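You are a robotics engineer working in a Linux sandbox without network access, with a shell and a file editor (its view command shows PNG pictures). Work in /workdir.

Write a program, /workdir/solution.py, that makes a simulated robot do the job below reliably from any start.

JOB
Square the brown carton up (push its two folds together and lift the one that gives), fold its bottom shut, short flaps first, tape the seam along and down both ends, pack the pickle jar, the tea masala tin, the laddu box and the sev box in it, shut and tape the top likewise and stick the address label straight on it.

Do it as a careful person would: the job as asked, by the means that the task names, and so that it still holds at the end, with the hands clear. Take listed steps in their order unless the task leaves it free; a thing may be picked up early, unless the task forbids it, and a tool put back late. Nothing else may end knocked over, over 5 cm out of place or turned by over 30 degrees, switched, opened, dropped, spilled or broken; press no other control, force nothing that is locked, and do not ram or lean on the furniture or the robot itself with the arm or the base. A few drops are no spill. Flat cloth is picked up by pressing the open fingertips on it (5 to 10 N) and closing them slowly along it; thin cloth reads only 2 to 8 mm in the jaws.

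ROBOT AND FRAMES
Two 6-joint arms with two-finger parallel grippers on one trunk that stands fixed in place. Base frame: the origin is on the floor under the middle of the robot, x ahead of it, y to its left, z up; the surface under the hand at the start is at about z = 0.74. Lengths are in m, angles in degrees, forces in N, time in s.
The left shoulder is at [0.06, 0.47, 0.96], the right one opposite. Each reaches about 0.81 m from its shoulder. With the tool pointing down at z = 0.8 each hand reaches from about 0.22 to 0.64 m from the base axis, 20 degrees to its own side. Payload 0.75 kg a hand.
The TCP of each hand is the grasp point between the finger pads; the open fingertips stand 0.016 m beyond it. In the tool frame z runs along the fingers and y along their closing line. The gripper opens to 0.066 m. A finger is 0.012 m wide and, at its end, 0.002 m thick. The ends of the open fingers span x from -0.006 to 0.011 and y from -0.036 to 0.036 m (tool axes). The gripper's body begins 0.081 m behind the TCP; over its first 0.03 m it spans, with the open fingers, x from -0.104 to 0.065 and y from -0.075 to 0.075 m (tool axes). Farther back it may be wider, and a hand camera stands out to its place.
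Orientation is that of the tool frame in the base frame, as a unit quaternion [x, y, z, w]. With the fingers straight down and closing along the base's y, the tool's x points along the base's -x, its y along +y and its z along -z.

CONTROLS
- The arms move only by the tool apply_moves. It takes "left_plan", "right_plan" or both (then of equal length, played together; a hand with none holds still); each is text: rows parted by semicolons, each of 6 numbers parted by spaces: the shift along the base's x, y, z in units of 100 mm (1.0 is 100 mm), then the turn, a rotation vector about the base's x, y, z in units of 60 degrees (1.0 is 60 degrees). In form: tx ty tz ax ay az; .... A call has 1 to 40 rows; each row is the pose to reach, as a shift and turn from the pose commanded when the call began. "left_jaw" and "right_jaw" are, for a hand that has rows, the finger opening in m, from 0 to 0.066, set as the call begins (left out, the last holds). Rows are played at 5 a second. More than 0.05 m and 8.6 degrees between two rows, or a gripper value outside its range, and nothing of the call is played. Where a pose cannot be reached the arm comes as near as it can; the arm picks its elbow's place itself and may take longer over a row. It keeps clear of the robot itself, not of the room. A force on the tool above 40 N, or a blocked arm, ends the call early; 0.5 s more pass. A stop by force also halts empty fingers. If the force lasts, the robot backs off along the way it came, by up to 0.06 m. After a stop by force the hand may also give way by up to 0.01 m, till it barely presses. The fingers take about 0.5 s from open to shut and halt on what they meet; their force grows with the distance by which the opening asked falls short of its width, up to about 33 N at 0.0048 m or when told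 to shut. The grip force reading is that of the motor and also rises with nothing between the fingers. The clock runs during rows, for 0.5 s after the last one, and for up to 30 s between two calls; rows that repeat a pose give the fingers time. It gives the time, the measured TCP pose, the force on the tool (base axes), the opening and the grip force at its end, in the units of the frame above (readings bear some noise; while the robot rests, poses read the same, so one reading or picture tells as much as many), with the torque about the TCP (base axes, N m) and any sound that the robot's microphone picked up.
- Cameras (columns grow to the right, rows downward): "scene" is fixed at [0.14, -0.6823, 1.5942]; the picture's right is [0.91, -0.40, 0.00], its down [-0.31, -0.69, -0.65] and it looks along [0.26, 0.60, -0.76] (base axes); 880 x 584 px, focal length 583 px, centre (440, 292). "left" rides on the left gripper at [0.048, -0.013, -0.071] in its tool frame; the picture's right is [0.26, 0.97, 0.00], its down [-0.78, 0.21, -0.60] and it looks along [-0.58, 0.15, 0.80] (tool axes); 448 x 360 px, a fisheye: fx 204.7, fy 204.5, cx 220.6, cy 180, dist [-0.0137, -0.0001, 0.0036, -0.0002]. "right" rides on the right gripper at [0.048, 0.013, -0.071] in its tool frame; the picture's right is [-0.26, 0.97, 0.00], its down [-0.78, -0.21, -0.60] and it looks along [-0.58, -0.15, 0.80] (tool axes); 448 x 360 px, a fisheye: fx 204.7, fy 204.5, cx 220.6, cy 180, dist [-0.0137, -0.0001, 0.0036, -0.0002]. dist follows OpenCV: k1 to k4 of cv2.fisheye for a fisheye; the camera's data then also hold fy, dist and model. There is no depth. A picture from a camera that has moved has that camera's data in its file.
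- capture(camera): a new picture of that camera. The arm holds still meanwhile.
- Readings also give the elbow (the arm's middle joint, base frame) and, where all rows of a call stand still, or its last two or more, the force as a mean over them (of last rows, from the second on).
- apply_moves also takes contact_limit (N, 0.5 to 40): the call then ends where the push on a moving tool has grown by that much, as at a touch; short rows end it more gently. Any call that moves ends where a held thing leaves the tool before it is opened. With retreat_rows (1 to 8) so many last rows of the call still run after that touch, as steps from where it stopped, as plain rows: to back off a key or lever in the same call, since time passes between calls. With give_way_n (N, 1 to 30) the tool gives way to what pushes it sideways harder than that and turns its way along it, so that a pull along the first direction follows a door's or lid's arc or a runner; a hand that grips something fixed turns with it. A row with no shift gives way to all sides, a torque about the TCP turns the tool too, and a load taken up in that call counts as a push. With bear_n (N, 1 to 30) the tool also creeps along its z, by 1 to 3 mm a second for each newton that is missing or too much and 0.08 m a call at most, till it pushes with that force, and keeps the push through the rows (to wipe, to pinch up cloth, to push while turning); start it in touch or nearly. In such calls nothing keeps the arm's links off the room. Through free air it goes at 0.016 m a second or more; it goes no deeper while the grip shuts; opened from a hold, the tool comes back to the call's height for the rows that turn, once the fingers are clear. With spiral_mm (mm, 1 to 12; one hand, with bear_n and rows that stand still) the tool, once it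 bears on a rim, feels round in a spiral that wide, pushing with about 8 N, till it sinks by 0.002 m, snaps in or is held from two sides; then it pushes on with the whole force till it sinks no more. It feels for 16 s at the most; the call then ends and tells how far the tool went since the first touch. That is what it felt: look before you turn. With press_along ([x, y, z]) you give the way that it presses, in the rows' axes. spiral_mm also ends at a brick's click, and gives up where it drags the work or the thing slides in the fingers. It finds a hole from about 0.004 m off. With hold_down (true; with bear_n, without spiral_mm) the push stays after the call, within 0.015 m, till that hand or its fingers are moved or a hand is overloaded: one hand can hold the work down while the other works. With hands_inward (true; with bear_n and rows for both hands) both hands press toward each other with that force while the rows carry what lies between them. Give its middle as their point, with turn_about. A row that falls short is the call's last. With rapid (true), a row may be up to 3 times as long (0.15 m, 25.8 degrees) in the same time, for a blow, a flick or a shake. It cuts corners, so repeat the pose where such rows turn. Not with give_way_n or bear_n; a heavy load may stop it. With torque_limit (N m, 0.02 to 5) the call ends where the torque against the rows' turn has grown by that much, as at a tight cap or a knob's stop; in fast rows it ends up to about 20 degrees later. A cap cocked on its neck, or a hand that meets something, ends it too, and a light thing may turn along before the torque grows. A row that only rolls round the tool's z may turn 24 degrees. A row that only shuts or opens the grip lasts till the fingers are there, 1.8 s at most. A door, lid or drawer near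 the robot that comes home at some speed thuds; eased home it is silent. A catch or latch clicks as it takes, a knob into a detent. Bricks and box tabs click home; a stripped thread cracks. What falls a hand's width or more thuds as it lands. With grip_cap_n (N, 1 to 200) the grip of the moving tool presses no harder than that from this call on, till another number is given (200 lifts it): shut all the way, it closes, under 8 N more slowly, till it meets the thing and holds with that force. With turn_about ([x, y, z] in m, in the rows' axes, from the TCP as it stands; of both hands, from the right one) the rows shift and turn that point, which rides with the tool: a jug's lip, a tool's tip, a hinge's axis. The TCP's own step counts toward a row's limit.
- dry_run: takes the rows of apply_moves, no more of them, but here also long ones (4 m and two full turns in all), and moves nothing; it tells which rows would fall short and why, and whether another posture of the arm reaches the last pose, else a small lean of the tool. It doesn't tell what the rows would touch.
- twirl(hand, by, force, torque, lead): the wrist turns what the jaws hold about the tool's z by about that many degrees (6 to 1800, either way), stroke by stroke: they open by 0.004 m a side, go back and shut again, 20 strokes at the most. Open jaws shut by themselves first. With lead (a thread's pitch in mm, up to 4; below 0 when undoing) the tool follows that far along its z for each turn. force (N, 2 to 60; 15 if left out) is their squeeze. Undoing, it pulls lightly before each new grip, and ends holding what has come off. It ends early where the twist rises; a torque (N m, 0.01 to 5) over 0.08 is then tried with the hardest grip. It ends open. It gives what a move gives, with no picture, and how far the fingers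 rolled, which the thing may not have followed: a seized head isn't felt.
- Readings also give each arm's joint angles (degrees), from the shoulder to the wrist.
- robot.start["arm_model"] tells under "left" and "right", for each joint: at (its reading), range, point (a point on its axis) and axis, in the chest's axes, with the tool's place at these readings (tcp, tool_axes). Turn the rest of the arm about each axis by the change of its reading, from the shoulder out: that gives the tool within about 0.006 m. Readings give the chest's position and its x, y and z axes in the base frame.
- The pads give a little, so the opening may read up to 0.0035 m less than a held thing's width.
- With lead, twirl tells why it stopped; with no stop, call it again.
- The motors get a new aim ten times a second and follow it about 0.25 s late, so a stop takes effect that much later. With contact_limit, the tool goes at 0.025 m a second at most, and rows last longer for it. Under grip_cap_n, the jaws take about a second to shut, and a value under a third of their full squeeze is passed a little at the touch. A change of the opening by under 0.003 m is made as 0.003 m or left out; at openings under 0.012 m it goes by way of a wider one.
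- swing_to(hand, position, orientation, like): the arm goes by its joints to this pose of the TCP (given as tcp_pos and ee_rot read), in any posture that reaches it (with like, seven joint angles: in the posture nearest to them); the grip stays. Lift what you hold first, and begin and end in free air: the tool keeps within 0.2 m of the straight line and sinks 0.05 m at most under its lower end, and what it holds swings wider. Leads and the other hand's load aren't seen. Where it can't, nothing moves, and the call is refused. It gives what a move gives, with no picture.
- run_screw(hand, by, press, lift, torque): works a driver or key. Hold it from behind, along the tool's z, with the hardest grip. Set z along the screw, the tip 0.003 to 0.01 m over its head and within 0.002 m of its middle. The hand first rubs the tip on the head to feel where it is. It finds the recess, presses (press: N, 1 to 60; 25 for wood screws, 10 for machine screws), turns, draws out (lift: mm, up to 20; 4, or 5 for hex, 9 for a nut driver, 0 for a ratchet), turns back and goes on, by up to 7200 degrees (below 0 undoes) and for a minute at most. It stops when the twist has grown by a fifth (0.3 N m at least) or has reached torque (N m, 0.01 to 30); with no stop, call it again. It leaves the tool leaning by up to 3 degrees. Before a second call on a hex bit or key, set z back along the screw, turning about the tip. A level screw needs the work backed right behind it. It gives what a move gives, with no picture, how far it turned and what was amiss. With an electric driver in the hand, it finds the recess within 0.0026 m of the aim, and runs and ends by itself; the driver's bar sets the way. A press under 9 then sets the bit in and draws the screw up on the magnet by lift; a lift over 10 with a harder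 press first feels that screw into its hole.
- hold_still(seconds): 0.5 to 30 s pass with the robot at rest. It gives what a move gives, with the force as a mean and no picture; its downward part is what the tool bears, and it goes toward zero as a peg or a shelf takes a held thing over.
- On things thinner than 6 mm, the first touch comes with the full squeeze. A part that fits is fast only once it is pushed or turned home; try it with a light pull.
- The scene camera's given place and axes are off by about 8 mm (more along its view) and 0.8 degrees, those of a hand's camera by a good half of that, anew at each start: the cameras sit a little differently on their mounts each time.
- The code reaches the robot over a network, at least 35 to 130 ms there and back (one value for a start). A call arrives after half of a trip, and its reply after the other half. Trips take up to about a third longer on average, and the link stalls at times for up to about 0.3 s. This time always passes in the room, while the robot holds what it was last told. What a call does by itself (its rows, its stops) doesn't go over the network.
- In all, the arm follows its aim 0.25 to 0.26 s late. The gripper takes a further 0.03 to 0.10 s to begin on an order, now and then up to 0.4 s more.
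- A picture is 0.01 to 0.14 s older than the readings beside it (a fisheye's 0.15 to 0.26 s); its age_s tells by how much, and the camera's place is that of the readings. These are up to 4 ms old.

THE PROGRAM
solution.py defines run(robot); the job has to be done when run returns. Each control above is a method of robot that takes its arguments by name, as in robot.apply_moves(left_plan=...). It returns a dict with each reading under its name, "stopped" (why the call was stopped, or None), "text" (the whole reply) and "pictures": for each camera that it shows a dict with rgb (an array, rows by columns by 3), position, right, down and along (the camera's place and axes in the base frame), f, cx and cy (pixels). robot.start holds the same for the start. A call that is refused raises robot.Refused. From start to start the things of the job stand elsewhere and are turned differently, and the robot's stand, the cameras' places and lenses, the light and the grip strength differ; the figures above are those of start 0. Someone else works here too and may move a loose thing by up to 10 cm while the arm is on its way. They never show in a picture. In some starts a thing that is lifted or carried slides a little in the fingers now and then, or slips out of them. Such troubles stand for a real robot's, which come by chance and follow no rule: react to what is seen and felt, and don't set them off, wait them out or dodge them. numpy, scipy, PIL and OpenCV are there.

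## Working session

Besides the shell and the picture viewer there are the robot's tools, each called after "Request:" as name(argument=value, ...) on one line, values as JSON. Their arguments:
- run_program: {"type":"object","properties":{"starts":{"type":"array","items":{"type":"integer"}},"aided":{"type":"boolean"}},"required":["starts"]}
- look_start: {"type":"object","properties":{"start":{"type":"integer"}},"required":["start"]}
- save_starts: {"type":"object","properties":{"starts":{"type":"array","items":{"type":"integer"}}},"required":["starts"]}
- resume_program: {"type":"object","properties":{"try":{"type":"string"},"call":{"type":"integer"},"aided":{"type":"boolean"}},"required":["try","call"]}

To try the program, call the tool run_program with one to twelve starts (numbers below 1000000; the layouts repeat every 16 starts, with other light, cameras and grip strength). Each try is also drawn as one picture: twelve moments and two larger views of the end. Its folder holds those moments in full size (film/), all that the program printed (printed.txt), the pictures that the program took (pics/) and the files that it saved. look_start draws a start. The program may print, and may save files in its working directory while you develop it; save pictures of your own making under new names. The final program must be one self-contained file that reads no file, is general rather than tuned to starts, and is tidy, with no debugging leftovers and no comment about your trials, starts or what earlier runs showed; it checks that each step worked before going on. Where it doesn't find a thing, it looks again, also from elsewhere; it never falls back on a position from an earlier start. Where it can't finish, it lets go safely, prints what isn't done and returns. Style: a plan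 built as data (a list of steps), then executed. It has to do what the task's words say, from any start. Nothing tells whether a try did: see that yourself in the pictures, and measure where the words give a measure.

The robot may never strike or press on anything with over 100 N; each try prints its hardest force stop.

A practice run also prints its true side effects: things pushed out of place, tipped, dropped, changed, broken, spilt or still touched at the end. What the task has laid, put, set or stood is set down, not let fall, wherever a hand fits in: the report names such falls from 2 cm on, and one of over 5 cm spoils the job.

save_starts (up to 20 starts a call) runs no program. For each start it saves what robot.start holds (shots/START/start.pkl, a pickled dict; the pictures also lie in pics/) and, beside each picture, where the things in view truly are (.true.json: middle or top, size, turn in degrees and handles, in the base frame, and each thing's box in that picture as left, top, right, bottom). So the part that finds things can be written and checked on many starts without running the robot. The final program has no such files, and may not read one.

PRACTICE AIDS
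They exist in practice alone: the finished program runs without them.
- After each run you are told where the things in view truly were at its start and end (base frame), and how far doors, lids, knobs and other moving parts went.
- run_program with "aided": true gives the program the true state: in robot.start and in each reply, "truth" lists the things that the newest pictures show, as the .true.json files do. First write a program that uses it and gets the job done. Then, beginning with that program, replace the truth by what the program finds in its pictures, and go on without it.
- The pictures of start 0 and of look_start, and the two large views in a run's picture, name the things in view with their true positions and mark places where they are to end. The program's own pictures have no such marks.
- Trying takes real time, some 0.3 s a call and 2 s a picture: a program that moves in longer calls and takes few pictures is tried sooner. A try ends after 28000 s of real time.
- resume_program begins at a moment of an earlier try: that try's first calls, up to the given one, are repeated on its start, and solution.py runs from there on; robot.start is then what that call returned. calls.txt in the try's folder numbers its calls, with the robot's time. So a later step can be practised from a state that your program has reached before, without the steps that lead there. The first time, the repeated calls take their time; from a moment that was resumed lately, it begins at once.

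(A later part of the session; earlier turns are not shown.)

```bash
cd /workdir; cat src/c_rig.py src/d_sight.py
```

```text
def friction_band(q):
    """How far each joint's order must lead its angle, in degrees, to move it backward and forward."""
    lever = (np.linalg.norm(UPPER_ARM) * np.sin(np.radians(q[1] + 11.2)) + FOREARM * np.sin(np.radians(q[1] + q[2]))) / 0.55
    half = vec(0.25, 0.4 + 1.0 * lever, 0.55, 0.22, 0.3, 0.2)
    middle = vec(0, -0.6 * lever, 0, 0, 0, 0)
    return middle - half, middle + half


AMPLE, CRAMPED = 0.02, -0.008

# A part of a hand's way: its poses, the opening of its jaws, the things its fingers may meet and those left out of account.
Leg = namedtuple("Leg", "poses width touch ignore", defaults=[(), ()])


class Rig:
    """Moves the two arms along paths given in true coordinates, and takes pictures."""

    def __init__(self, robot):
        self.robot = robot
        self.state = robot.start
        self.errors = {hand: ArmErrors(hand) for hand in HANDS}
        self.aim, self.wish, self.lead = {}, {}, {hand: np.zeros(6) for hand in HANDS}
        self.load = {hand: np.zeros((0, 4)) for hand in HANDS}
        self.solids = {"table": [block((0.7, 0, TABLE - 0.1), (1.04, 2.0, 0.2))],
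                       "trunk": [block((-0.1, 0, 0.63), (0.55, 1.4, 0.41))],
                       "leaflet": [block((0.1, 0, 0.15), (0.2, 0.5, 0.34)).placed(Pose((0.61, 0, TABLE), turn(Y, 30)))]}
        for hand in HANDS:
            self.sync(hand)

    def read(self, hand):
        return Pose(self.state[hand + "_tcp_pos"], Rotation.from_quat(self.state[hand + "_ee_rot"]).as_matrix())

    def joints(self, hand):
        return np.delete(np.array(self.state[hand + "_joint angles"], float), 2)

    def width(self, hand):
        return self.state[hand + "_width"]

    def force(self, hand):
        return np.array(self.state[hand + "_ft_force"], float)

    def pose(self, hand):
        """Where the tool truly is."""
        return self.errors[hand].true_pose(self.read(hand), self.joints(hand))

    def true_joints(self, hand):
        return self.wish[hand] + self.errors[hand].values[:6]

    def goal(self, hand):
        """Where the tool was last told to be."""
        return chain(hand, self.true_joints(hand))[2]

    def sync(self, hand):
        """Takes the arm's present place as the one it was told, so that the next move makes up for the rest."""
        self.wish[hand] = joints_for(hand, self.read(hand))[0]
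        self.aim[hand] = chain(hand, self.wish[hand] + self.lead[hand])[2]

    def move(self, left=None, right=None, speed=0.12, spin=35.0, jaws=None, rest=0, by_joints=False, free=True,
             **options):
        """Takes the hands through waypoints in step with each other.

        free names the hands that end in free air (True: all that move)."""
        ways = {hand: [way] if isinstance(way, Pose) else list(way)
                for hand, way in zip(HANDS, (left, right)) if way is not None}
        free = list(ways) if free is True else free or ()
        for hand in jaws or ():
            ways.setdefault(hand, [self.goal(hand)])
        count = max(len(way) for way in ways.values())
        ways = {hand: [self.goal(hand)] + way + [way[-1]] * (count - len(way)) for hand, way in ways.items()}
        rows = self._orders(self._paced(ways, min(speed / 5, 0.04), min(spin / 5, 7.0), by_joints))
        rows += [rows[-1]] * rest
        options.update({hand + "_jaw": float(np.clip(width, 0, 0.066)) for hand, width in (jaws or {}).items()})
        size = int(np.ceil(len(rows) / np.ceil(len(rows) / 40)))
        for first in range(0, len(rows), size):
            self._play(rows[first:first + size], options)
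        LOG('   mv', self.robot.n, *[(h[0], (self.goal(h).to(self.pose(h)) * np.repeat([1000, 57.3], 3)).round(0).astype(int).tolist(), self.force(h).round(0).astype(int).tolist()) for h in ways])
        for hand in free:
            self.sync(hand)

    def wait(self, seconds):
        self.state = self.robot.hold_still(seconds=seconds)

    def balls(self, hand, angles=None, width=None):
        """The balls that cover an arm and its load at each of a series of true joint angles."""
        angles = [self.true_joints(hand)] if angles is None else angles
        on_tool = np.r_[hand_balls(hand, self.width(hand) if width is None else width), self.load[hand]]
        return np.array([arm_balls(hand, q, on_tool) for q in angles])

    def gaps(self, balls, touch=(), ignore=()):
        """For each set of balls, its least gap to the things in the room. The fingers may touch some of them."""
        least = np.full(len(balls), 1.0)
        for name, solids in self.solids.items():
            part = balls[:, FINGERS:] if name in touch else balls
            for solid in solids if name not in ignore else ():
                least = np.minimum(least, (solid.distance(part[..., :3]) - part[..., 3]).min(1))
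        return least

    def leeway(self, hand, angles):
        """How many degrees true joint angles, and their readings, keep from the joints' limits."""
        both = np.array([angles, angles - self.errors[hand].values[:6]])
        return min((both - JOINT_RANGE[:, 0]).min(), (JOINT_RANGE[:, 1] - both).min())

    def ease(self, hand, poses):
        """The joint angles along poses, and how far they keep from all limits, reckoned as a length."""
        angles, spare = (np.array(part) for part in zip(*(joints_for(hand, pose) for pose in poses)))
        limits = min(self.leeway(hand, angles) - 2, angles[:, 4].min() - 15, 60 - np.abs(np.diff(angles, axis=0)).max(initial=0))
        return angles, min(spare.min() - 0.004, 0.002 * limits)

    def sweep(self, hand, leg):
        return self.balls(hand, self.ease(hand, leg.poses)[0], leg.width)

    def room(self, hand, legs, beside=None):
        """The least gap that an arm keeps along legs: to things, to its own limits and to the balls beside it."""
        least = AMPLE
        for leg in legs:
            angles, slack = self.ease(hand, leg.poses)
            if slack < 0:
                return slack - 0.1
            balls = self.balls(hand, angles, leg.width)
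            least = min(least, slack, self.gaps(balls, leg.touch, leg.ignore).min())
            if beside is not None:
                least = min(least, apart(balls[:, None], beside).min() - 0.012)
        return least - 0.002 * np.abs(angles[:, [3, 5]]).max() / 90

    def ranked(self, hand, options, legs, cost=None, beside=None):
        """A hand's options with their worth, best first. legs(hand, *option) gives the way that one stands for."""
        worths = [self.room(hand, legs(hand, *option), beside) - (cost(*option) if cost else 0) for option in options]
        return [(worths[i], options[i]) for i in np.argsort(worths)[::-1]]

    def choose(self, hand, options, legs, cost=None, beside=None):
        """The option that leaves a hand most room, beside the other arm as it stands or as given."""
        beside = self.balls(other(hand)) if beside is None else beside
        worth, option = self.ranked(hand, list(options), legs, cost, beside)[0]
        LOG('  choose', caller(), hand, round(worth, 4), option, explain(self, hand, legs(hand, *option), beside))
        if worth < CRAMPED:
            raise Failure(f"the {hand} hand has no room")
        return option

    def best_pair(self, options, legs, cost=None):
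        """The most room that both hands can have, also between them on their last legs, and the options that give it."""
        options = options if isinstance(options, dict) else dict.fromkeys(HANDS, list(options))
        best = [[(worth, option, self.sweep(hand, legs(hand, *option)[-1]))
                 for worth, option in self.ranked(hand, list(options[hand]), legs, cost)[:30]] for hand in HANDS]

        def least(a, b):
            return min(a[0], b[0], apart(a[2], b[2]).min() - 0.012)
        pair = max(product(*best), key=lambda pair: least(*pair) + 0.1 * (pair[0][0] + pair[1][0]))
        LOG('  choose', caller(), round(least(*pair), 4), [(round(p[0], 4), p[1], explain(self, h, legs(h, *p[1]))) for h, p in zip(HANDS, pair)])
        return least(*pair), {hand: choice[1] for hand, choice in zip(HANDS, pair)}

    def choose_pair(self, options, legs, cost=None):
        room, pair = self.best_pair(options, legs, cost)
        if room < CRAMPED:
            raise Failure("the hands have no room")
        return pair

    def back_off(self, *hands):
        """Takes hands a short way out of what they are at: backward and upward, as far as there is room for that."""
        def legs(hand, *direction):
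            return [Leg([self.goal(hand).shifted(distance * unit(direction)) for distance in (0.02, 0.045)], self.width(hand))]
        ways = {}
        for hand in hands:
            usual = unit(Z - self.goal(hand).R[:, 2])
            directions = [tuple(usual)] + [way for way in product((-1, 0, 1), (-1, 0, 1), (0, 0.5, 1.5)) if any(way)]
            best = self.ranked(hand, directions, legs, lambda *way: -0.01 * unit(way) @ usual, self.balls(other(hand)))[0][1]
            ways[hand] = legs(hand, *best)[0].poses[-1]
        self.move(**ways, speed=0.1)

    def travel(self, left=None, right=None, jaws=None, speed=0.25, spin=42.0, rest=0):
        """Takes the hands through free air to poses, round whatever stands in the way."""
        targets = {hand: pose for hand, pose in zip(HANDS, (left, right)) if pose is not None}
        widths = {hand: (jaws or {}).get(hand, self.width(hand)) for hand in HANDS}
        ends = {hand: (self.true_joints(hand), joints_for(hand, targets[hand])[0] if hand in targets
                       else self.true_joints(hand)) for hand in HANDS}
        for routes in self._routes(ends, widths):
            ways = {hand: [chain(hand, q)[2] for q in routes[hand][1:]] for hand in targets}
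            return self.move(**ways, jaws=jaws, speed=speed, spin=spin, rest=rest, by_joints=True)
        raise Failure("there is no free way for the " + " and ".join(targets) + " arm")

    def _routes(self, ends, widths):
        """Series of joint angles from start to end for both arms that keep clear of everything."""
        dice = np.random.default_rng(0)

        def sweep(hand, route):
            share = np.linspace(0, 1, 13)[:, None]
            return self.balls(hand, np.concatenate([a + share * (b - a) for a, b in zip(route, route[1:])]), widths[hand])

        def clear(gaps, *sweeps):
            gone = np.r_[0, np.cumsum(sum(np.linalg.norm(np.diff(balls[:, 0], axis=0), axis=1) for balls in sweeps))]
            first, last = (min(0.7 * gap, gap - 0.003) for gap in gaps[[0, -1]])
            return (gaps >= np.minimum(np.minimum(first + 0.12 * gone, last + 0.12 * (gone[-1] - gone)), 0.022)).all()

        def detours(hand):
            start, end = ends[hand]
            yield [start, start + (end - start) / 3, end + (start - end) / 3, end]
            if np.abs(end - start).max() > 1.0:
                for size in np.linspace(0.03, 0.25, 150):
                    vias = []
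                    for q, far in ((start, end), (end, start)):
                        pose = chain(hand, q + dice.uniform(0, 0.3) * (far - q) * dice.integers(2))[2]
                        pose = pose.shifted(size * (dice.normal(size=3) * 0.4 + Z * dice.random())).ahead(-size * dice.random())
                        angles, slack = self.ease(hand, [pose])
                        vias += [angles[0]] if slack > 0.004 else []
                    if len(vias) == 2:
                        yield [start, *vias, end]

        found = {hand: [] for hand in HANDS}
        sources = {hand: detours(hand) for hand in HANDS}
        for _ in range(150):
            for hand in HANDS:
                route = next(sources[hand], None)
                balls = None if route is None else sweep(hand, route)
                if route is not None and clear(self.gaps(balls), balls):
                    found[hand].append((route, balls))
                    for partner, others in found[other(hand)][:6]:
                        if clear(apart(balls, others) - 0.015, balls, others):
                            yield {hand: route, other(hand): partner}

    def _paced(self, ways, stride, swing, by_joints):
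        """True joint angles at even paces along the ways."""
        dense = {hand: [way[0]] for hand, way in ways.items()}
        for hand, way in ways.items():
            q = self.true_joints(hand)
            for b in way[1:]:
                start, q = q, joints_for(hand, b)[0]
                parts = np.linspace(0, 1, 25)[1:] if by_joints else [1.0]
                dense[hand] += [chain(hand, start + t * (q - start))[2] if t < 1 else b for t in parts]
        costs = np.max([[max(a.gap(b)[0] / stride, a.gap(b)[1] / swing, 1e-6) for a, b in zip(way, way[1:])]
                        for way in dense.values()], axis=0)
        clock = np.r_[0, np.cumsum(costs)]
        ticks = np.linspace(0, clock[-1], int(np.ceil(clock[-1])) + 1)[1:]
        paces = {hand: [self.true_joints(hand)] for hand in ways}
        for place in np.interp(ticks, clock, np.arange(len(clock))):
            for hand, way in dense.items():
                i = min(int(place), len(way) - 2)
                pose = way[i].nudged((place - i) * way[i].to(way[i + 1]))
                q, spare = joints_for(hand, pose)
                if spare < 0.001 or self.leeway(hand, q) < 0 or np.abs(q - paces[hand][-1]).max() > 45:
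                    LOG('   path', hand, q.round(0), round(spare, 4))
                    raise Failure(f"the {hand} arm can't follow its path")
                paces[hand].append(q)
        return paces

    def _orders(self, paces):
        """Rows of (pose to order, angles wished, lead), with each joint led by what its friction takes."""
        rows = [{hand: (self.aim[hand], self.wish[hand], self.lead[hand]) for hand in paces}]
        for k in range(1, len(next(iter(paces.values())))):
            row = {}
            for hand, angles in paces.items():
                wish = angles[k] - self.errors[hand].values[:6]
                lead = np.clip(rows[-1][hand][2] + 4 * (angles[k] - angles[k - 1]), *friction_band(wish))
                row[hand] = (chain(hand, wish + lead)[2], wish, lead)
            last = rows[-1]
            parts = int(np.max([np.array(last[hand][0].gap(row[hand][0])) / (0.048, 8.3) for hand in row])) + 1
            rows += [{hand: (last[hand][0].nudged(t * last[hand][0].to(row[hand][0])), *row[hand][1:]) for hand in row}
                     for t in np.arange(1, parts + 1) / parts]
        return rows[1:]

    def _play(self, rows, options):
        scale = np.repeat([10.0, 3 / np.pi], 3)
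        plans = {hand + "_plan": ";".join(" ".join(f"{v:.5f}" for v in self.aim[hand].to(row[hand][0]) * scale)
                                          for row in rows) for hand in rows[0]}
        self.state = self.robot.apply_moves(**plans, **options)
        stopped = self.state["stopped"] or ("out of reach" if "out of reach" in self.state["text"] else None)
        for hand, last in rows[-1].items():
            self.aim[hand], self.wish[hand], self.lead[hand] = last
            if stopped:
                self.lead[hand] = np.zeros(6)
                self.sync(hand)
        if stopped:
            raise (Slipped if "left the tool" in stopped else Failure)("a move was " + stopped.split(";")[0])

    def view(self, camera):
        view = View(self.robot.capture(camera=camera)["pictures"][camera])
        if camera in HANDS:
            view.read, view.joints = view.pose, self.joints(camera)
            view.pose = self.errors[camera].true_camera(view.read, view.joints)
        for hand in HANDS:
            q = self.joints(hand) + self.errors[hand].values[:6]
            view.hide(arm_balls(hand, q, hand_balls(hand, self.width(hand))) + (0, 0, 0, 0.004))
        return view


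# ---------------------------------------------------------------- finding shapes in pictures

def colour_maps(rgb):
    """For each colour that things are known by, how well each pixel shows it, from 0 to 1."""
    smooth = cv2.GaussianBlur(rgb.astype(np.float32), (0, 0), 0.7)
    r, g, b = np.moveaxis(np.log(smooth + 8), 2, 0)
    glare = ramp(smooth[..., 0], 240, 254)
    table = ramp(2 * g - r - b, 0.03, 0.07) * ramp(2 * g - r - b, 0.3, 0.22) * ramp(r - b, 0.25, 0.18)
    plain = table * ramp(smooth[..., 1], 70, 130) * ramp(smooth[..., 1], 240, 220)
    cast = ((r - b) * plain).sum() / (plain.sum() + 500) * ramp(smooth[..., 2], 252, 225)
    r, b = r - cast / 2, b + cast / 2
    rg, gb = r - g, g - b
    warmth = np.maximum(ramp(1.5 * rg + gb + 0.12 * glare, 0.02, 0.56) * ramp(gb, -0.02, 0.08), 0.8 * glare * ramp(r - b, 0.04, 0.16))
    return {"card": warmth * ramp(gb, 0.62, 0.4) * ramp(rg, 0.75, 0.5),
            "table": ramp(rg, 0.04, 0.0) * ramp(2 * gb - rg, -0.02, 0.08),
            "red": ramp(rg - 0.8 * np.abs(gb), 0.15, 0.7),
            "orange": ramp(gb, 0.2, 0.75) * ramp(rg + 0.15 * glare, 0.05, 0.25),
            "green": ramp(-rg, 0.12, 0.55) * ramp(gb, -0.05, 0.1),
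            "pink": ramp(rg - gb, 0.03, 0.35) * ramp(gb, 0.08, -0.02) * ramp(rg, 0.9, 0.6),
            "blue": ramp(b - r, 0.2, 0.8) * ramp(gb, 0.0, -0.15),
            "white": ramp(smooth.min(2), 120, 225) * ramp(gb - rg, 0.09, 0.03),
            "slate": ramp(b - r, 0.03, 0.17) * ramp(gb - rg, 0.08, 0.03) * ramp(smooth[..., 0], 200, 140),
            "light": np.log(smooth.sum(2) + 40)}


def filled(mask):
    """The mask with each of its patches filled out to its hull, so that print on a thing counts as part of it."""
    patches = cv2.morphologyEx(mask.astype(np.uint8), cv2.MORPH_CLOSE, np.ones((5, 5), np.uint8))
    for patch in cv2.findContours(patches, cv2.RETR_EXTERNAL, cv2.CHAIN_APPROX_SIMPLE)[0]:
        cv2.fillConvexPoly(patches, cv2.convexHull(patch), 1)
    return patches


def sample(image, pixels):
    return ndimage.map_coordinates(image, [pixels[..., 1], pixels[..., 0]], order=1, mode="nearest")


def placed(marks, pose):
    """Marks (rows of a point, the tangent there and the inward direction) taken into a frame."""
    return np.stack([pose @ marks[:, 0], marks[:, 1] @ pose.R.T, marks[:, 2] @ pose.R.T], 1)


def trace(view, image, marks, reach, kind="fall"):
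    """Looks across each mark for a fall of the image toward the outer side, a step either way or a thin valley.

    Returns the pixel found, the normal there and the strength of the find: 0 if there is none, -1 if it is hidden."""
    at = view.project(marks[:, 0])
    tangent = view.project(marks[:, 0] + 0.001 * marks[:, 1]) - at
    tangent /= np.linalg.norm(tangent, axis=1, keepdims=True) + 1e-9
    normal = tangent[:, ::-1] * vec(1, -1)
    inward = view.project(marks[:, 0] + 0.001 * marks[:, 2]) - at
    normal *= np.where((normal * inward).sum(1) > 0, -1.0, 1.0)[:, None]
    steps = np.arange(-reach - 4, reach + 4.01, 0.5)
    across = at[:, None] + steps[None, :, None] * normal[:, None]
    profile = np.mean([sample(image, across + k * tangent[:, None]) for k in (-2, -1, 0, 1, 2)], axis=0)
    if kind == "valley":
        response = ndimage.gaussian_filter1d(profile, 3.0, order=2, axis=1) * 30
    else:
        response = -ndimage.gaussian_filter1d(profile, 2.0, order=1, axis=1) * 6
        response = np.abs(response) if kind == "step" else response
    weighted = response * (np.abs(steps) <= reach) * (1 - 0.4 * (steps / reach) ** 2)
    best = np.clip(weighted.argmax(1), 1, len(steps) - 2)
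    low, mid, high = (response[np.arange(len(best)), best + k] for k in (-1, 0, 1))
    offset = steps[best] + 0.5 * np.clip(0.5 * (low - high) / np.minimum(low - 2 * mid + high, -1e-9), -1, 1)
    found = at + offset[:, None] * normal
    strength = np.where((mid >= low) & (mid >= high) & view.shows(found), np.maximum(mid, 0), 0.0)
    return found, normal, np.where(view.shows(at), strength, -1.0)


def overlap(views, solids):
    """How much of the pictures the solids account for: pixels of their colour count for them, others against."""
    solids = [solid for solid in solids if solid.colour]
    corners = [solid.corners() for solid in solids]
    colours = list(dict.fromkeys(solid.colour for solid in solids))
    total = 0.0
    for view in views:
        pixels = np.clip(8 * view.project(np.concatenate(corners)) - 4, -3e4, 3e4).astype(np.int32)
        painted = np.zeros(view.evidence(colours[0]).shape, np.uint8)
        for solid, points in zip(solids, np.split(pixels, np.cumsum([len(c) for c in corners]))):
            cv2.fillConvexPoly(painted, cv2.convexHull(points), 1 + colours.index(solid.colour), shift=4)
        total += sum(view.evidence(colour)[painted == 1 + i].sum() for i, colour in enumerate(colours))
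    return total


def climb(score, values, steps):
    """Betters the values one at a time, in ever smaller steps."""
    values, best = np.array(values, float), score(values)
    for size in (1.0, 0.5, 0.25, 0.12):
        for _ in range(8):
            before = best
            for move in np.r_[np.diag(steps), -np.diag(steps)] * size:
                trial = score(values + move)
                if trial > best:
                    values, best = values + move, trial
            if best == before:
                break
    return values, best


def edge_finds(view, solids, reach):
    """Where the picture shows the solids' edges: (solid's index, its marks, pixels, normals, weights) for each."""
    finds = []
    for index, solid in enumerate(solids):
        marks = solid.outline(view.pose.p, 0.008) if solid.colour else []
        if not len(marks):
            continue
        point, tangent, inward = np.moveaxis(placed(marks, solid.pose), 1, 0)
        outward = np.cross(tangent, point - view.pose.p)
        outward *= -np.sign((outward * inward).sum(1, keepdims=True)) / np.linalg.norm(outward, axis=1, keepdims=True)
        rays = point + 0.003 * outward - view.pose.p
        depth = np.linalg.norm(rays, axis=1)
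        rays /= depth[:, None]
        behind = np.array([each.range(view.pose.p, rays) - depth for each in solids])
        alike = behind[[each.colour == solid.colour for each in solids]].min(0)
        steepness = np.abs(rays @ solid.pose.R[:, solid.half.argmin()]) + 1e-6
        for chosen, image, kind, weight in (
                (np.isinf(alike) & (behind.min(0) > -0.01), view.colours[solid.colour], "fall", 1.0),
                (np.isfinite(alike) & (alike * steepness > 0.01), view.colours["light"], "step", 0.5)):
            if chosen.any():
                found, normal, strength = trace(view, image, placed(marks[chosen], solid.pose), reach, kind)
                unknown = (strength < 0) | (sample(view.murk, found) > 0.5) & (solid.colour == "card")
                weights = np.where(unknown, np.nan, weight * ramp(strength, 0.03, 0.12))
                finds.append((index, marks[chosen, 0], found, normal, weights))
    return finds


def fit_edges(views, build, values, spread):
    """Adjusts the values from which solids are built till their edges lie on those in the pictures.

    Returns them, with the share of the edges in sight that were found in place."""
    first, values = np.array(values, float), np.array(values, float)
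    for reach in (7, 4, 3.5):
        finds = [edge_finds(view, build(values), reach) for view in views]
        if not all(finds):
            return values, 0.0
        found, normal, weights = ([np.concatenate([f[k] for f in each]) for each in finds] for k in (2, 3, 4))
        weights = np.concatenate(weights)

        def gaps(trial):
            solids = build(trial)
            return np.concatenate([
                ((view.project(np.concatenate([solids[f[0]].pose @ f[1] for f in each])) - pixels) * normals).sum(1)
                for view, each, pixels, normals in zip(views, finds, found, normal)])
        values = least_squares(lambda trial: np.r_[gaps(trial) * np.nan_to_num(weights), (trial - first) / spread],
                               values, loss="cauchy", f_scale=reach / 3, x_scale=spread, max_nfev=8).x
    in_place = (np.abs(gaps(values)) < 3.0) & (weights > 0.2)
    return values, in_place.sum() / max(np.isfinite(weights).sum(), 12)
```

```bash
cd /workdir; cat src/f_carton.py src/g_things.py src/h_job.py
```

```text
# ---------------------------------------------------------------- the erected carton

WALLS = ("near", "far", "left", "right")
FLAPS = tuple(wall + " flap" for wall in WALLS)
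PANELS = WALLS + FLAPS + tuple(wall + " foot" for wall in WALLS)
HINGES = vec(0.048, 0.048, 0.044, 0.044)
PANEL_HALVES = np.array([(span / 2 + BOARD / 2, BOARD / 2, hinge) for span, hinge in zip((LENGTH, LENGTH, WIDTH, WIDTH), HINGES)]
                        + [(span / 2 - 0.003, BOARD / 2, FLAP / 2) for span in (LENGTH, LENGTH, WIDTH, WIDTH)] * 2)


class Carton(namedtuple("Carton", "x y yaw corner near far left right roll under lift", defaults=[0.0] * 7)):
    """The carton on the table. Its x runs along it toward the robot's right, its z toward the end being worked on.

    corner is the angle between two walls (90: square); near, far, left and right are the angles of the flaps at the
    working end and under is that of the other four (90: shut). With a roll of 0 it stands, working end up; with
    one of 90 it lies, that end toward the robot."""

    def but(self, **changes):
        return self._replace(**changes)

    def toward(self, end, share):
        return Carton(*(np.array(self) + share * (np.array(end) - np.array(self))))

    def shut(self):
        return Carton(*self[:3], *[90.0] * 5, *self[8:])

    @property
    def is_shut(self):
        return self == self.shut()

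    def flipped(self):
        """The same lying carton, reckoned from its other end."""
        return Carton(self.x, self.y, self.yaw, 180 - self.corner, *[self.under] * 4, self.roll + 180, 90.0)

    @cached_property
    def _panels(self):
        """The middles and axes of walls and flaps in the carton's frame; y points out of a panel's outer face."""
        c, s = cos_sin(self.corner)
        out = np.array([-Y, Y, (-s, c, 0), (s, -c, 0)])
        along = out[:, [1, 0, 2]] * (1, -1, 0)
        walls = np.array([(-c * WIDTH, -s * WIDTH, 0), (c * WIDTH, s * WIDTH, 0), -X * LENGTH, X * LENGTH]) / 2 + out * BOARD / 2
        middles, axes = [walls], [np.stack([along, out, np.tile(Z, (4, 1))], 2)]
        for end, angles in ((Z, self[4:8]), (-Z, [self.under] * 4)):
            c, s = cos_sin(np.array(angles)[:, None])
            middles.append(walls + HINGES[:, None] * end + FLAP / 2 * (end * c - out * s))
            axes.append(np.stack([along * end[2], out * c + end * s, end * c - out * s], 2))
        return np.concatenate(middles), np.concatenate(axes)

    @cached_property
    def pose(self):
        R = turn(Z, self.yaw) @ turn(X, self.roll)
        middles, axes = self._panels
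        lowest = (middles @ R[2] - (np.abs(R[2] @ axes) * PANEL_HALVES).sum(1)).min()
        return Pose((self.x, self.y, TABLE + self.lift - lowest), R)

    @property
    def top(self):
        """The frame in the middle of the working end, on the level of the long flaps' hinges."""
        return self.pose.ahead(HINGES[0])

    def panel(self, name):
        return self.pose @ Pose(*(part[PANELS.index(name)] for part in self._panels))

    def flap(self, wall, angle=None):
        """The frame on the hinge of a flap of the working end, z toward its free edge."""
        return (self if angle is None else self.but(**{wall: angle})).panel(wall + " flap").ahead(-FLAP / 2)

    def solids(self):
        middles, axes = self._panels
        return [Solid(Pose(p, R), half, colour="card") for p, R, half in zip(self.pose @ middles, self.pose.R @ axes, PANEL_HALVES)]

    def points(self):
        """Points spread over all its panels."""
        grid = np.array(list(product(np.linspace(-1, 1, 7), [0], np.linspace(-1, 1, 4))))
        return np.concatenate([solid.pose @ (grid * solid.half) for solid in self.solids()])


def roam(views, carton):
    """The carton, shifted and turned to where it accounts for most of the pictures."""
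    shifts = np.arange(-0.12, 0.121, 0.03)
    places = np.array(carton[:3]) + list(product(shifts, shifts, range(-45, 46, 15)))
    return max((Carton(*place, *carton[3:]) for place in places), key=lambda each: overlap(views, each.solids()))


def track_carton(views, guesses, rigid=False):
    """The carton as the pictures show it, starting from the likeliest of the guesses, and how well it fits."""
    steps = vec(0.02, 0.02, 8, 8, 20, 20, 20, 20)

    def varied(carton, values):
        return Carton(*values, *carton[len(values):])

    def search(guess):
        def score(values):
            carton = varied(guess, values)
            strain = np.abs((np.array(carton[:8]) - guess[:8]) / steps) @ (0, 0, 0, 4, 4, 4, 4, 4)
            return overlap(views, carton.solids()) - strain - 50 * max(max(carton[4:8]) - 92, 0)
        free = 3 if rigid or guess.is_shut else 4 if guess.roll else 8
        values, best = climb(score, np.r_[climb(score, guess[:3], steps[:3])[0], guess[3:free]], steps[:free])
        return best, free, varied(guess, values)
    _, free, rough = max(search(guess) for guess in guesses)
    values, quality = fit_edges(views, lambda values: varied(rough, values).solids(), rough[:free], steps[:free] / 3)
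    return varied(rough, values), quality


# ---------------------------------------------------------------- the other things

JAR, TIN, LADDU, SEV = GOODS = ("pickle jar", "tea masala tin", "laddu box", "sev box")
GUN, LABEL = "tape gun", "address label"
TRAY = TABLE + 0.004
LABEL_SIZE = vec(0.114, 0.076, 0.0006)

# The hand that looks after a thing, the height of its frame at rest, the turns it may have and its parts from the bottom up.
Thing = namedtuple("Thing", "hand level yaws parts")
THINGS = {
    JAR: Thing("left", TRAY + 0.036, [0], [drum((0, 0, 0), 0.026, 0.072), drum((0, 0, 0.029), 0.0225, 0.014, "red")]),
    TIN: Thing("left", TRAY + 0.035, [0], [drum((0, 0, 0), 0.028, 0.07), drum((0, 0, 0.03), 0.028, 0.01, "green")]),
    LADDU: Thing("left", TRAY + 0.02, [0, 60, 120], [block((0, 0, 0), (0.05, 0.085, 0.04), "pink")]),
    SEV: Thing("left", TRAY + 0.0225, [0, 60, 120], [block((0, 0, 0), (0.045, 0.08, 0.045), "blue")]),
    GUN: Thing("right", TABLE + 0.029, [-30, -10, 10, 30], [
        block((-0.02, 0.008, 0), (0.066, 0.042, 0.052)), block((-0.11, 0.04, -0.027), (0.16, 0.06, 0.004)),
        Solid(Pose((-0.235, 0.034, -0.001), turn(Y, 90)), (0.014, 0.011, 0.065), 0.006, "red"),
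        drum((-0.11, 0.0605, 0), 0.052, 0.048, "orange"), drum((-0.11, 0.0605, 0.0235), 0.0365, 0.002, "red")]),
    LABEL: Thing("right", TABLE + 0.075, [-30, -10, 10, 30], [
        block((-0.03, 0, -0.004), (0.008, 0.1, 0.006)), block((0.0275, 0, -0.038), (0.107, 0.117, 0.074), "slate"),
        block((0, 0, 0), LABEL_SIZE, "white")]),
}
ZONES = {"left": ((0.46, 0.33), (0.2, 0.26)), "right": ((0.48, -0.38), (0.26, 0.26))}


def parts_at(name, pose):
    return [part.placed(pose) for part in THINGS[name].parts]


def find_thing(views, name, near=None, reach=0.12):
    """Where a thing rests, within reach of a pose or anywhere on its side of the table, and how well it fits there."""
    thing = THINGS[name]

    def score(values):
        return overlap(views, parts_at(name, flat_pose(*values, thing.level)))
    middle, half = (near.p, (reach, reach)) if near else ZONES[thing.hand]
    grid = product(*(middle[i] + np.arange(-half[i], half[i] + 0.001, 0.02) for i in (0, 1)),
                   thing.yaws if reach else [heading(near.R[:, 0])])
    rough = max((climb(score, start, (0.015, 0.015, 15)) for start in sorted(grid, key=score)[-4:]), key=lambda c: c[1])[0]
    values, quality = fit_edges(views, lambda values: parts_at(name, flat_pose(*values)), (*rough, thing.level),
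                                vec(0.01, 0.01, 10, 0.003))
    return flat_pose(*values[:3], np.clip(values[3], thing.level - 0.007, thing.level + 0.005)), quality


def find_held(view, name, expected, pivot, spread):
    """The pose of a thing in the hand, given how far it may have shifted in its own axes and turned about a point of it."""
    def pose(values):
        return expected @ Pose(pivot).nudged(values) @ Pose(-pivot)
    rough = climb(lambda values: overlap([view], parts_at(name, pose(values))) - 3 * np.sum((values / spread) ** 2),
                  np.zeros(6), spread)[0]
    values, quality = fit_edges([view], lambda values: parts_at(name, pose(values)), rough, spread)
    return pose(values), quality


def find_table_edge(views):
    """A point of the table's front edge and the direction from it across the table."""
    edge = []
    for view in views:
        table, points = from_above(view, view.colours["table"] * (1 - view.hidden), TABLE, (0.29, 0.0), (0.13, 0.4), 0.004)
        seen = from_above(view, 1.0 - view.hidden, TABLE, (0.29, 0.0), (0.13, 0.4), 0.004)[0] > 0.99
        for column, shown, line in zip(table.T > 0.5, seen.T, points.swapaxes(0, 1)):
            first = int(np.argmax(np.convolve(column, np.ones(5), "valid") == 5))
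            if first > 3 and shown[first - 4:first].all():
                edge.append(line[first])
    if len(edge) < 20:
        return None
    edge = np.array(edge)
    lines = [Pose(point, turn(Z, yaw)) for point in edge[::4] for yaw in np.arange(-20, 20.1, 2)]
    return max(lines, key=lambda line: (np.abs((edge - line.p) @ line.R[:, 0]) < 0.005).sum())


# ---------------------------------------------------------------- what is known, and looking

class Job(Rig):
    """The rig together with what is known of the things round it."""

    def __init__(self, robot):
        super().__init__(robot)
        self.mounts = {hand: self.read(hand).inv() @ View(robot.start["pictures"][hand]).pose for hand in HANDS}
        self.carton = self.edge = None
        self.views = []
        self.guesses = []
        self.places = {}
        self.homes = {}
        self.held = {}
        self.attempt = 0
        self.fold_offset = 0.0

    def note_carton(self, carton):
        self.carton = carton
        self.solids.update({name: [solid] for name, solid in zip(PANELS, carton.solids())})

    def note_thing(self, name, pose):
        self.places[name] = pose
        self.solids[name] = parts_at(name, pose)

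    def note_held(self, hand, name, grip, balls):
        """Takes note of a thing in a hand: the tool's pose in the thing's frame, and balls that cover the thing."""
        self.held[hand] = (name, grip)
        self.load[hand] = np.c_[grip.inv() @ balls[:, :3], balls[:, 3]]
        if name != LABEL:
            self.solids.pop(name, None)

    def note_let_go(self, hand):
        self.held.pop(hand, None)
        self.load[hand] = np.zeros((0, 4))

    def holds(self, name):
        return self.held.get(THINGS[name].hand, [None])[0] == name

    def open_jaws(self, *hands):
        return {hand: 0.066 for hand in hands if hand not in self.held}

    def carton_room(self, carton):
        """The least gap between the carton, were it so, and the things round it or the edge of the table."""
        points = carton.points()
        gaps = [solid.distance(points).min() for name, solids in self.solids.items()
                if name not in PANELS + ("table",) for solid in solids]
        feet = points[points[:, 2] < TABLE + 0.008]
        return min(gaps + list((feet - self.edge.p) @ self.edge.R[:, 0] + 0.04))

    def vantage(self, hand, target, azimuth, dip, distance, beside=None):
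        """A tool pose from which the hand's camera sees a target, looking about that way and that far down."""
        def legs(hand, swing, rise, roll, further):
            R = turn(Z, azimuth + swing) @ turn(Y, dip + rise) @ turn(X, roll)
            camera = tool(target - (distance + further) * R[:, 0], R[:, 0], -R[:, 2]) @ Pose(R=turn(X, -22))
            return [Leg([camera @ self.mounts[hand].inv()], 0.066)]
        options = product((0, -20, 20), (0, -12, 12), range(-150, 151, 30), (0, 0.05))
        option = self.choose(hand, options, legs, lambda swing, rise, roll, further: 1e-4 * (abs(swing) + abs(rise)) + 0.05 * further, beside)
        return legs(hand, *option)[0].poses[0]

    def peek(self, hand, target, azimuth, dip, distance):
        self.travel(**{hand: self.vantage(hand, target, azimuth, dip, distance)}, jaws=self.open_jaws(hand), rest=2)
        return self.view(hand)

    def look(self, *guesses):
        """Looks at the carton with both hands, if need be from several sides, and takes note of how it is."""
        guesses = guesses or tuple(dict.fromkeys([self.carton, *self.guesses]))
        self.guesses += guesses
        self.note_carton(guesses[0])
        target, views = self.carton.pose.p + 0.02 * Z, []
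        for swing, dip, distance in ((0, 52, 0.28), (20, 65, 0.3), (-20, 42, 0.33)):
            poses, beside = {}, np.array([[(0, 0, 0, 0)]])
            for hand in HANDS:
                azimuth = heading(target - shoulder(hand)) - SIDE[hand] * swing
                poses[hand] = self.vantage(hand, target, azimuth, dip, distance, beside)
                beside = self.sweep(hand, Leg([poses[hand]], 0.066))
            self.travel(**poses, jaws=self.open_jaws(*HANDS), rest=2)
            views += [self.view(hand) for hand in HANDS]
            carton, quality = track_carton(views, guesses)
            if quality < 0.38:
                carton, quality = track_carton(views, [roam(views, guess) for guess in guesses])
            if quality >= 0.38:
                self.note_carton(carton)
                self.views, self.guesses = views, [carton]
                return carton
        raise Failure("the carton can't be made out")

    def scan(self, hand):
        """Pictures that between them show a hand's side of the table."""
        targets = [vec(*ZONES[hand][0], TABLE + 0.04) + shift * X for shift in (-0.06, 0.09)]
        return [self.peek(hand, target, heading(target - shoulder(hand)), 75, 0.3) for target in targets]

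    def find(self, name):
        """Looks for a thing close up where it was, else on its whole side of the table, and takes note of it."""
        hand = THINGS[name].hand
        for dip in (75, 60, 85):
            near = self.places[name]
            target = near @ THINGS[name].parts[-1].pose.p
            pose, quality = find_thing([self.peek(hand, target, heading(target - shoulder(hand)), dip, 0.2)], name, near)
            if quality < 0.4:
                pose, quality = find_thing(self.scan(hand), name)
            if quality > 0.3:
                self.note_thing(name, pose)
                if pose.gap(near)[0] < 0.04:
                    return pose
        raise Failure(f"the {name} can't be found")

    def confirm(self, name):
        """Makes sure, from where the hand is, that a thing still rests where it did. Returns its pose."""
        known = self.places[name]
        pose, quality = find_thing([self.view(THINGS[name].hand)], name, known, 0)
        if quality < 0.35 or pose.gap(known)[0] > 0.02:
            raise Failure(f"the {name} isn't where it was")
        self.note_thing(name, pose)
        return pose

    def confirm_carton(self, *hands):
        """Makes sure, from where the hands are, that the carton is still where it was."""
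        carton, quality = track_carton([self.view(hand) for hand in hands], [self.carton], rigid=True)
        if quality < 0.35 or carton.pose.gap(self.carton.pose)[0] > 0.015:
            raise Failure("the carton isn't where it was")
        self.note_carton(carton)

    def park(self, *hands):
        away = [hand for hand in hands if self.goal(hand).gap(parked(hand))[0] > 0.03]
        if away:
            self.travel(**{hand: parked(hand) for hand in away})


def attitudes(out, leans, sways=range(-45, 46, 15), rolls=range(0, 360, 45)):
    """Options for a hand that points down: the way out, its lean toward that and across it, and its roll."""
    return list(product([heading(out)], leans, sways, rolls))


def attitude(azimuth, lean, sway, roll):
    return turn(Z, azimuth) @ turn(X, -sway) @ turn(Y, lean) @ turn(Z, roll) @ turn(Y, 180)


def tips_at(point, R):
    """The tool's pose with the middle of its fingertips at a point."""
    return Pose(point, R).ahead(-0.016)


def calibrate(job):
    """Looks at the flat carton from many sides with both hands, and so learns its place and the arms' errors."""
    rough, score = max((search_flat(job.view(camera)) for camera in ("scene", "right")), key=lambda find: find[1])
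    sightings, views = [], []
    for hand in HANDS[::-1]:
        job.park(other(hand))
        for pose in survey_poses(hand, rough.p, job.mounts[hand]):
            if sum(sighting["hand"] == hand for sighting in sightings) < 7:
                job.move(**{hand: pose}, speed=0.2, spin=40, by_joints=True, rest=2)
                views.append((hand, job.view(hand)))
                sightings += filter(None, [sight_flat(views[-1][1], hand)])
    if min(sum(sighting["hand"] == hand for sighting in sightings) for hand in HANDS) < 4:
        raise Failure("the flat carton can't be made out")
    errors, flat, misfits = solve_errors(sightings, sightings[-1]["rough"])
    LOG('calibrated', flat.p, heading(flat.R[:, 0]), misfits.round(1), [errors[h].values for h in HANDS])
    if (misfits > 8).sum() > 2:
        raise Failure("the pictures of the flat carton don't agree")
    job.errors = errors
    for hand, view in views:
        view.pose = errors[hand].true_camera(view.read, view.joints)
    job.edge = find_table_edge([view for _, view in views])
    if job.edge is None:
        raise Failure("the edge of the table can't be made out")
    job.note_carton(Carton(*flat.p[:2], heading(flat.R[:, 0]), 2.0, roll=90.0))


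def survey(job):
    """Finds the goods, the tape gun and the label."""
    for hand in HANDS:
        views = job.scan(hand)
        for name in (name for name, thing in THINGS.items() if thing.hand == hand):
            pose, quality = find_thing(views, name)
            job.note_thing(name, pose)
            if quality < 0.4:
                job.find(name)
    middle = np.mean([job.places[name].p for name in GOODS], axis=0)
    job.solids["tray"] = [block((0, 0, 0.006), (0.215, 0.215, 0.012)).placed(flat_pose(*middle[:2], heading(job.places[LADDU].R[:, 0])))]
```

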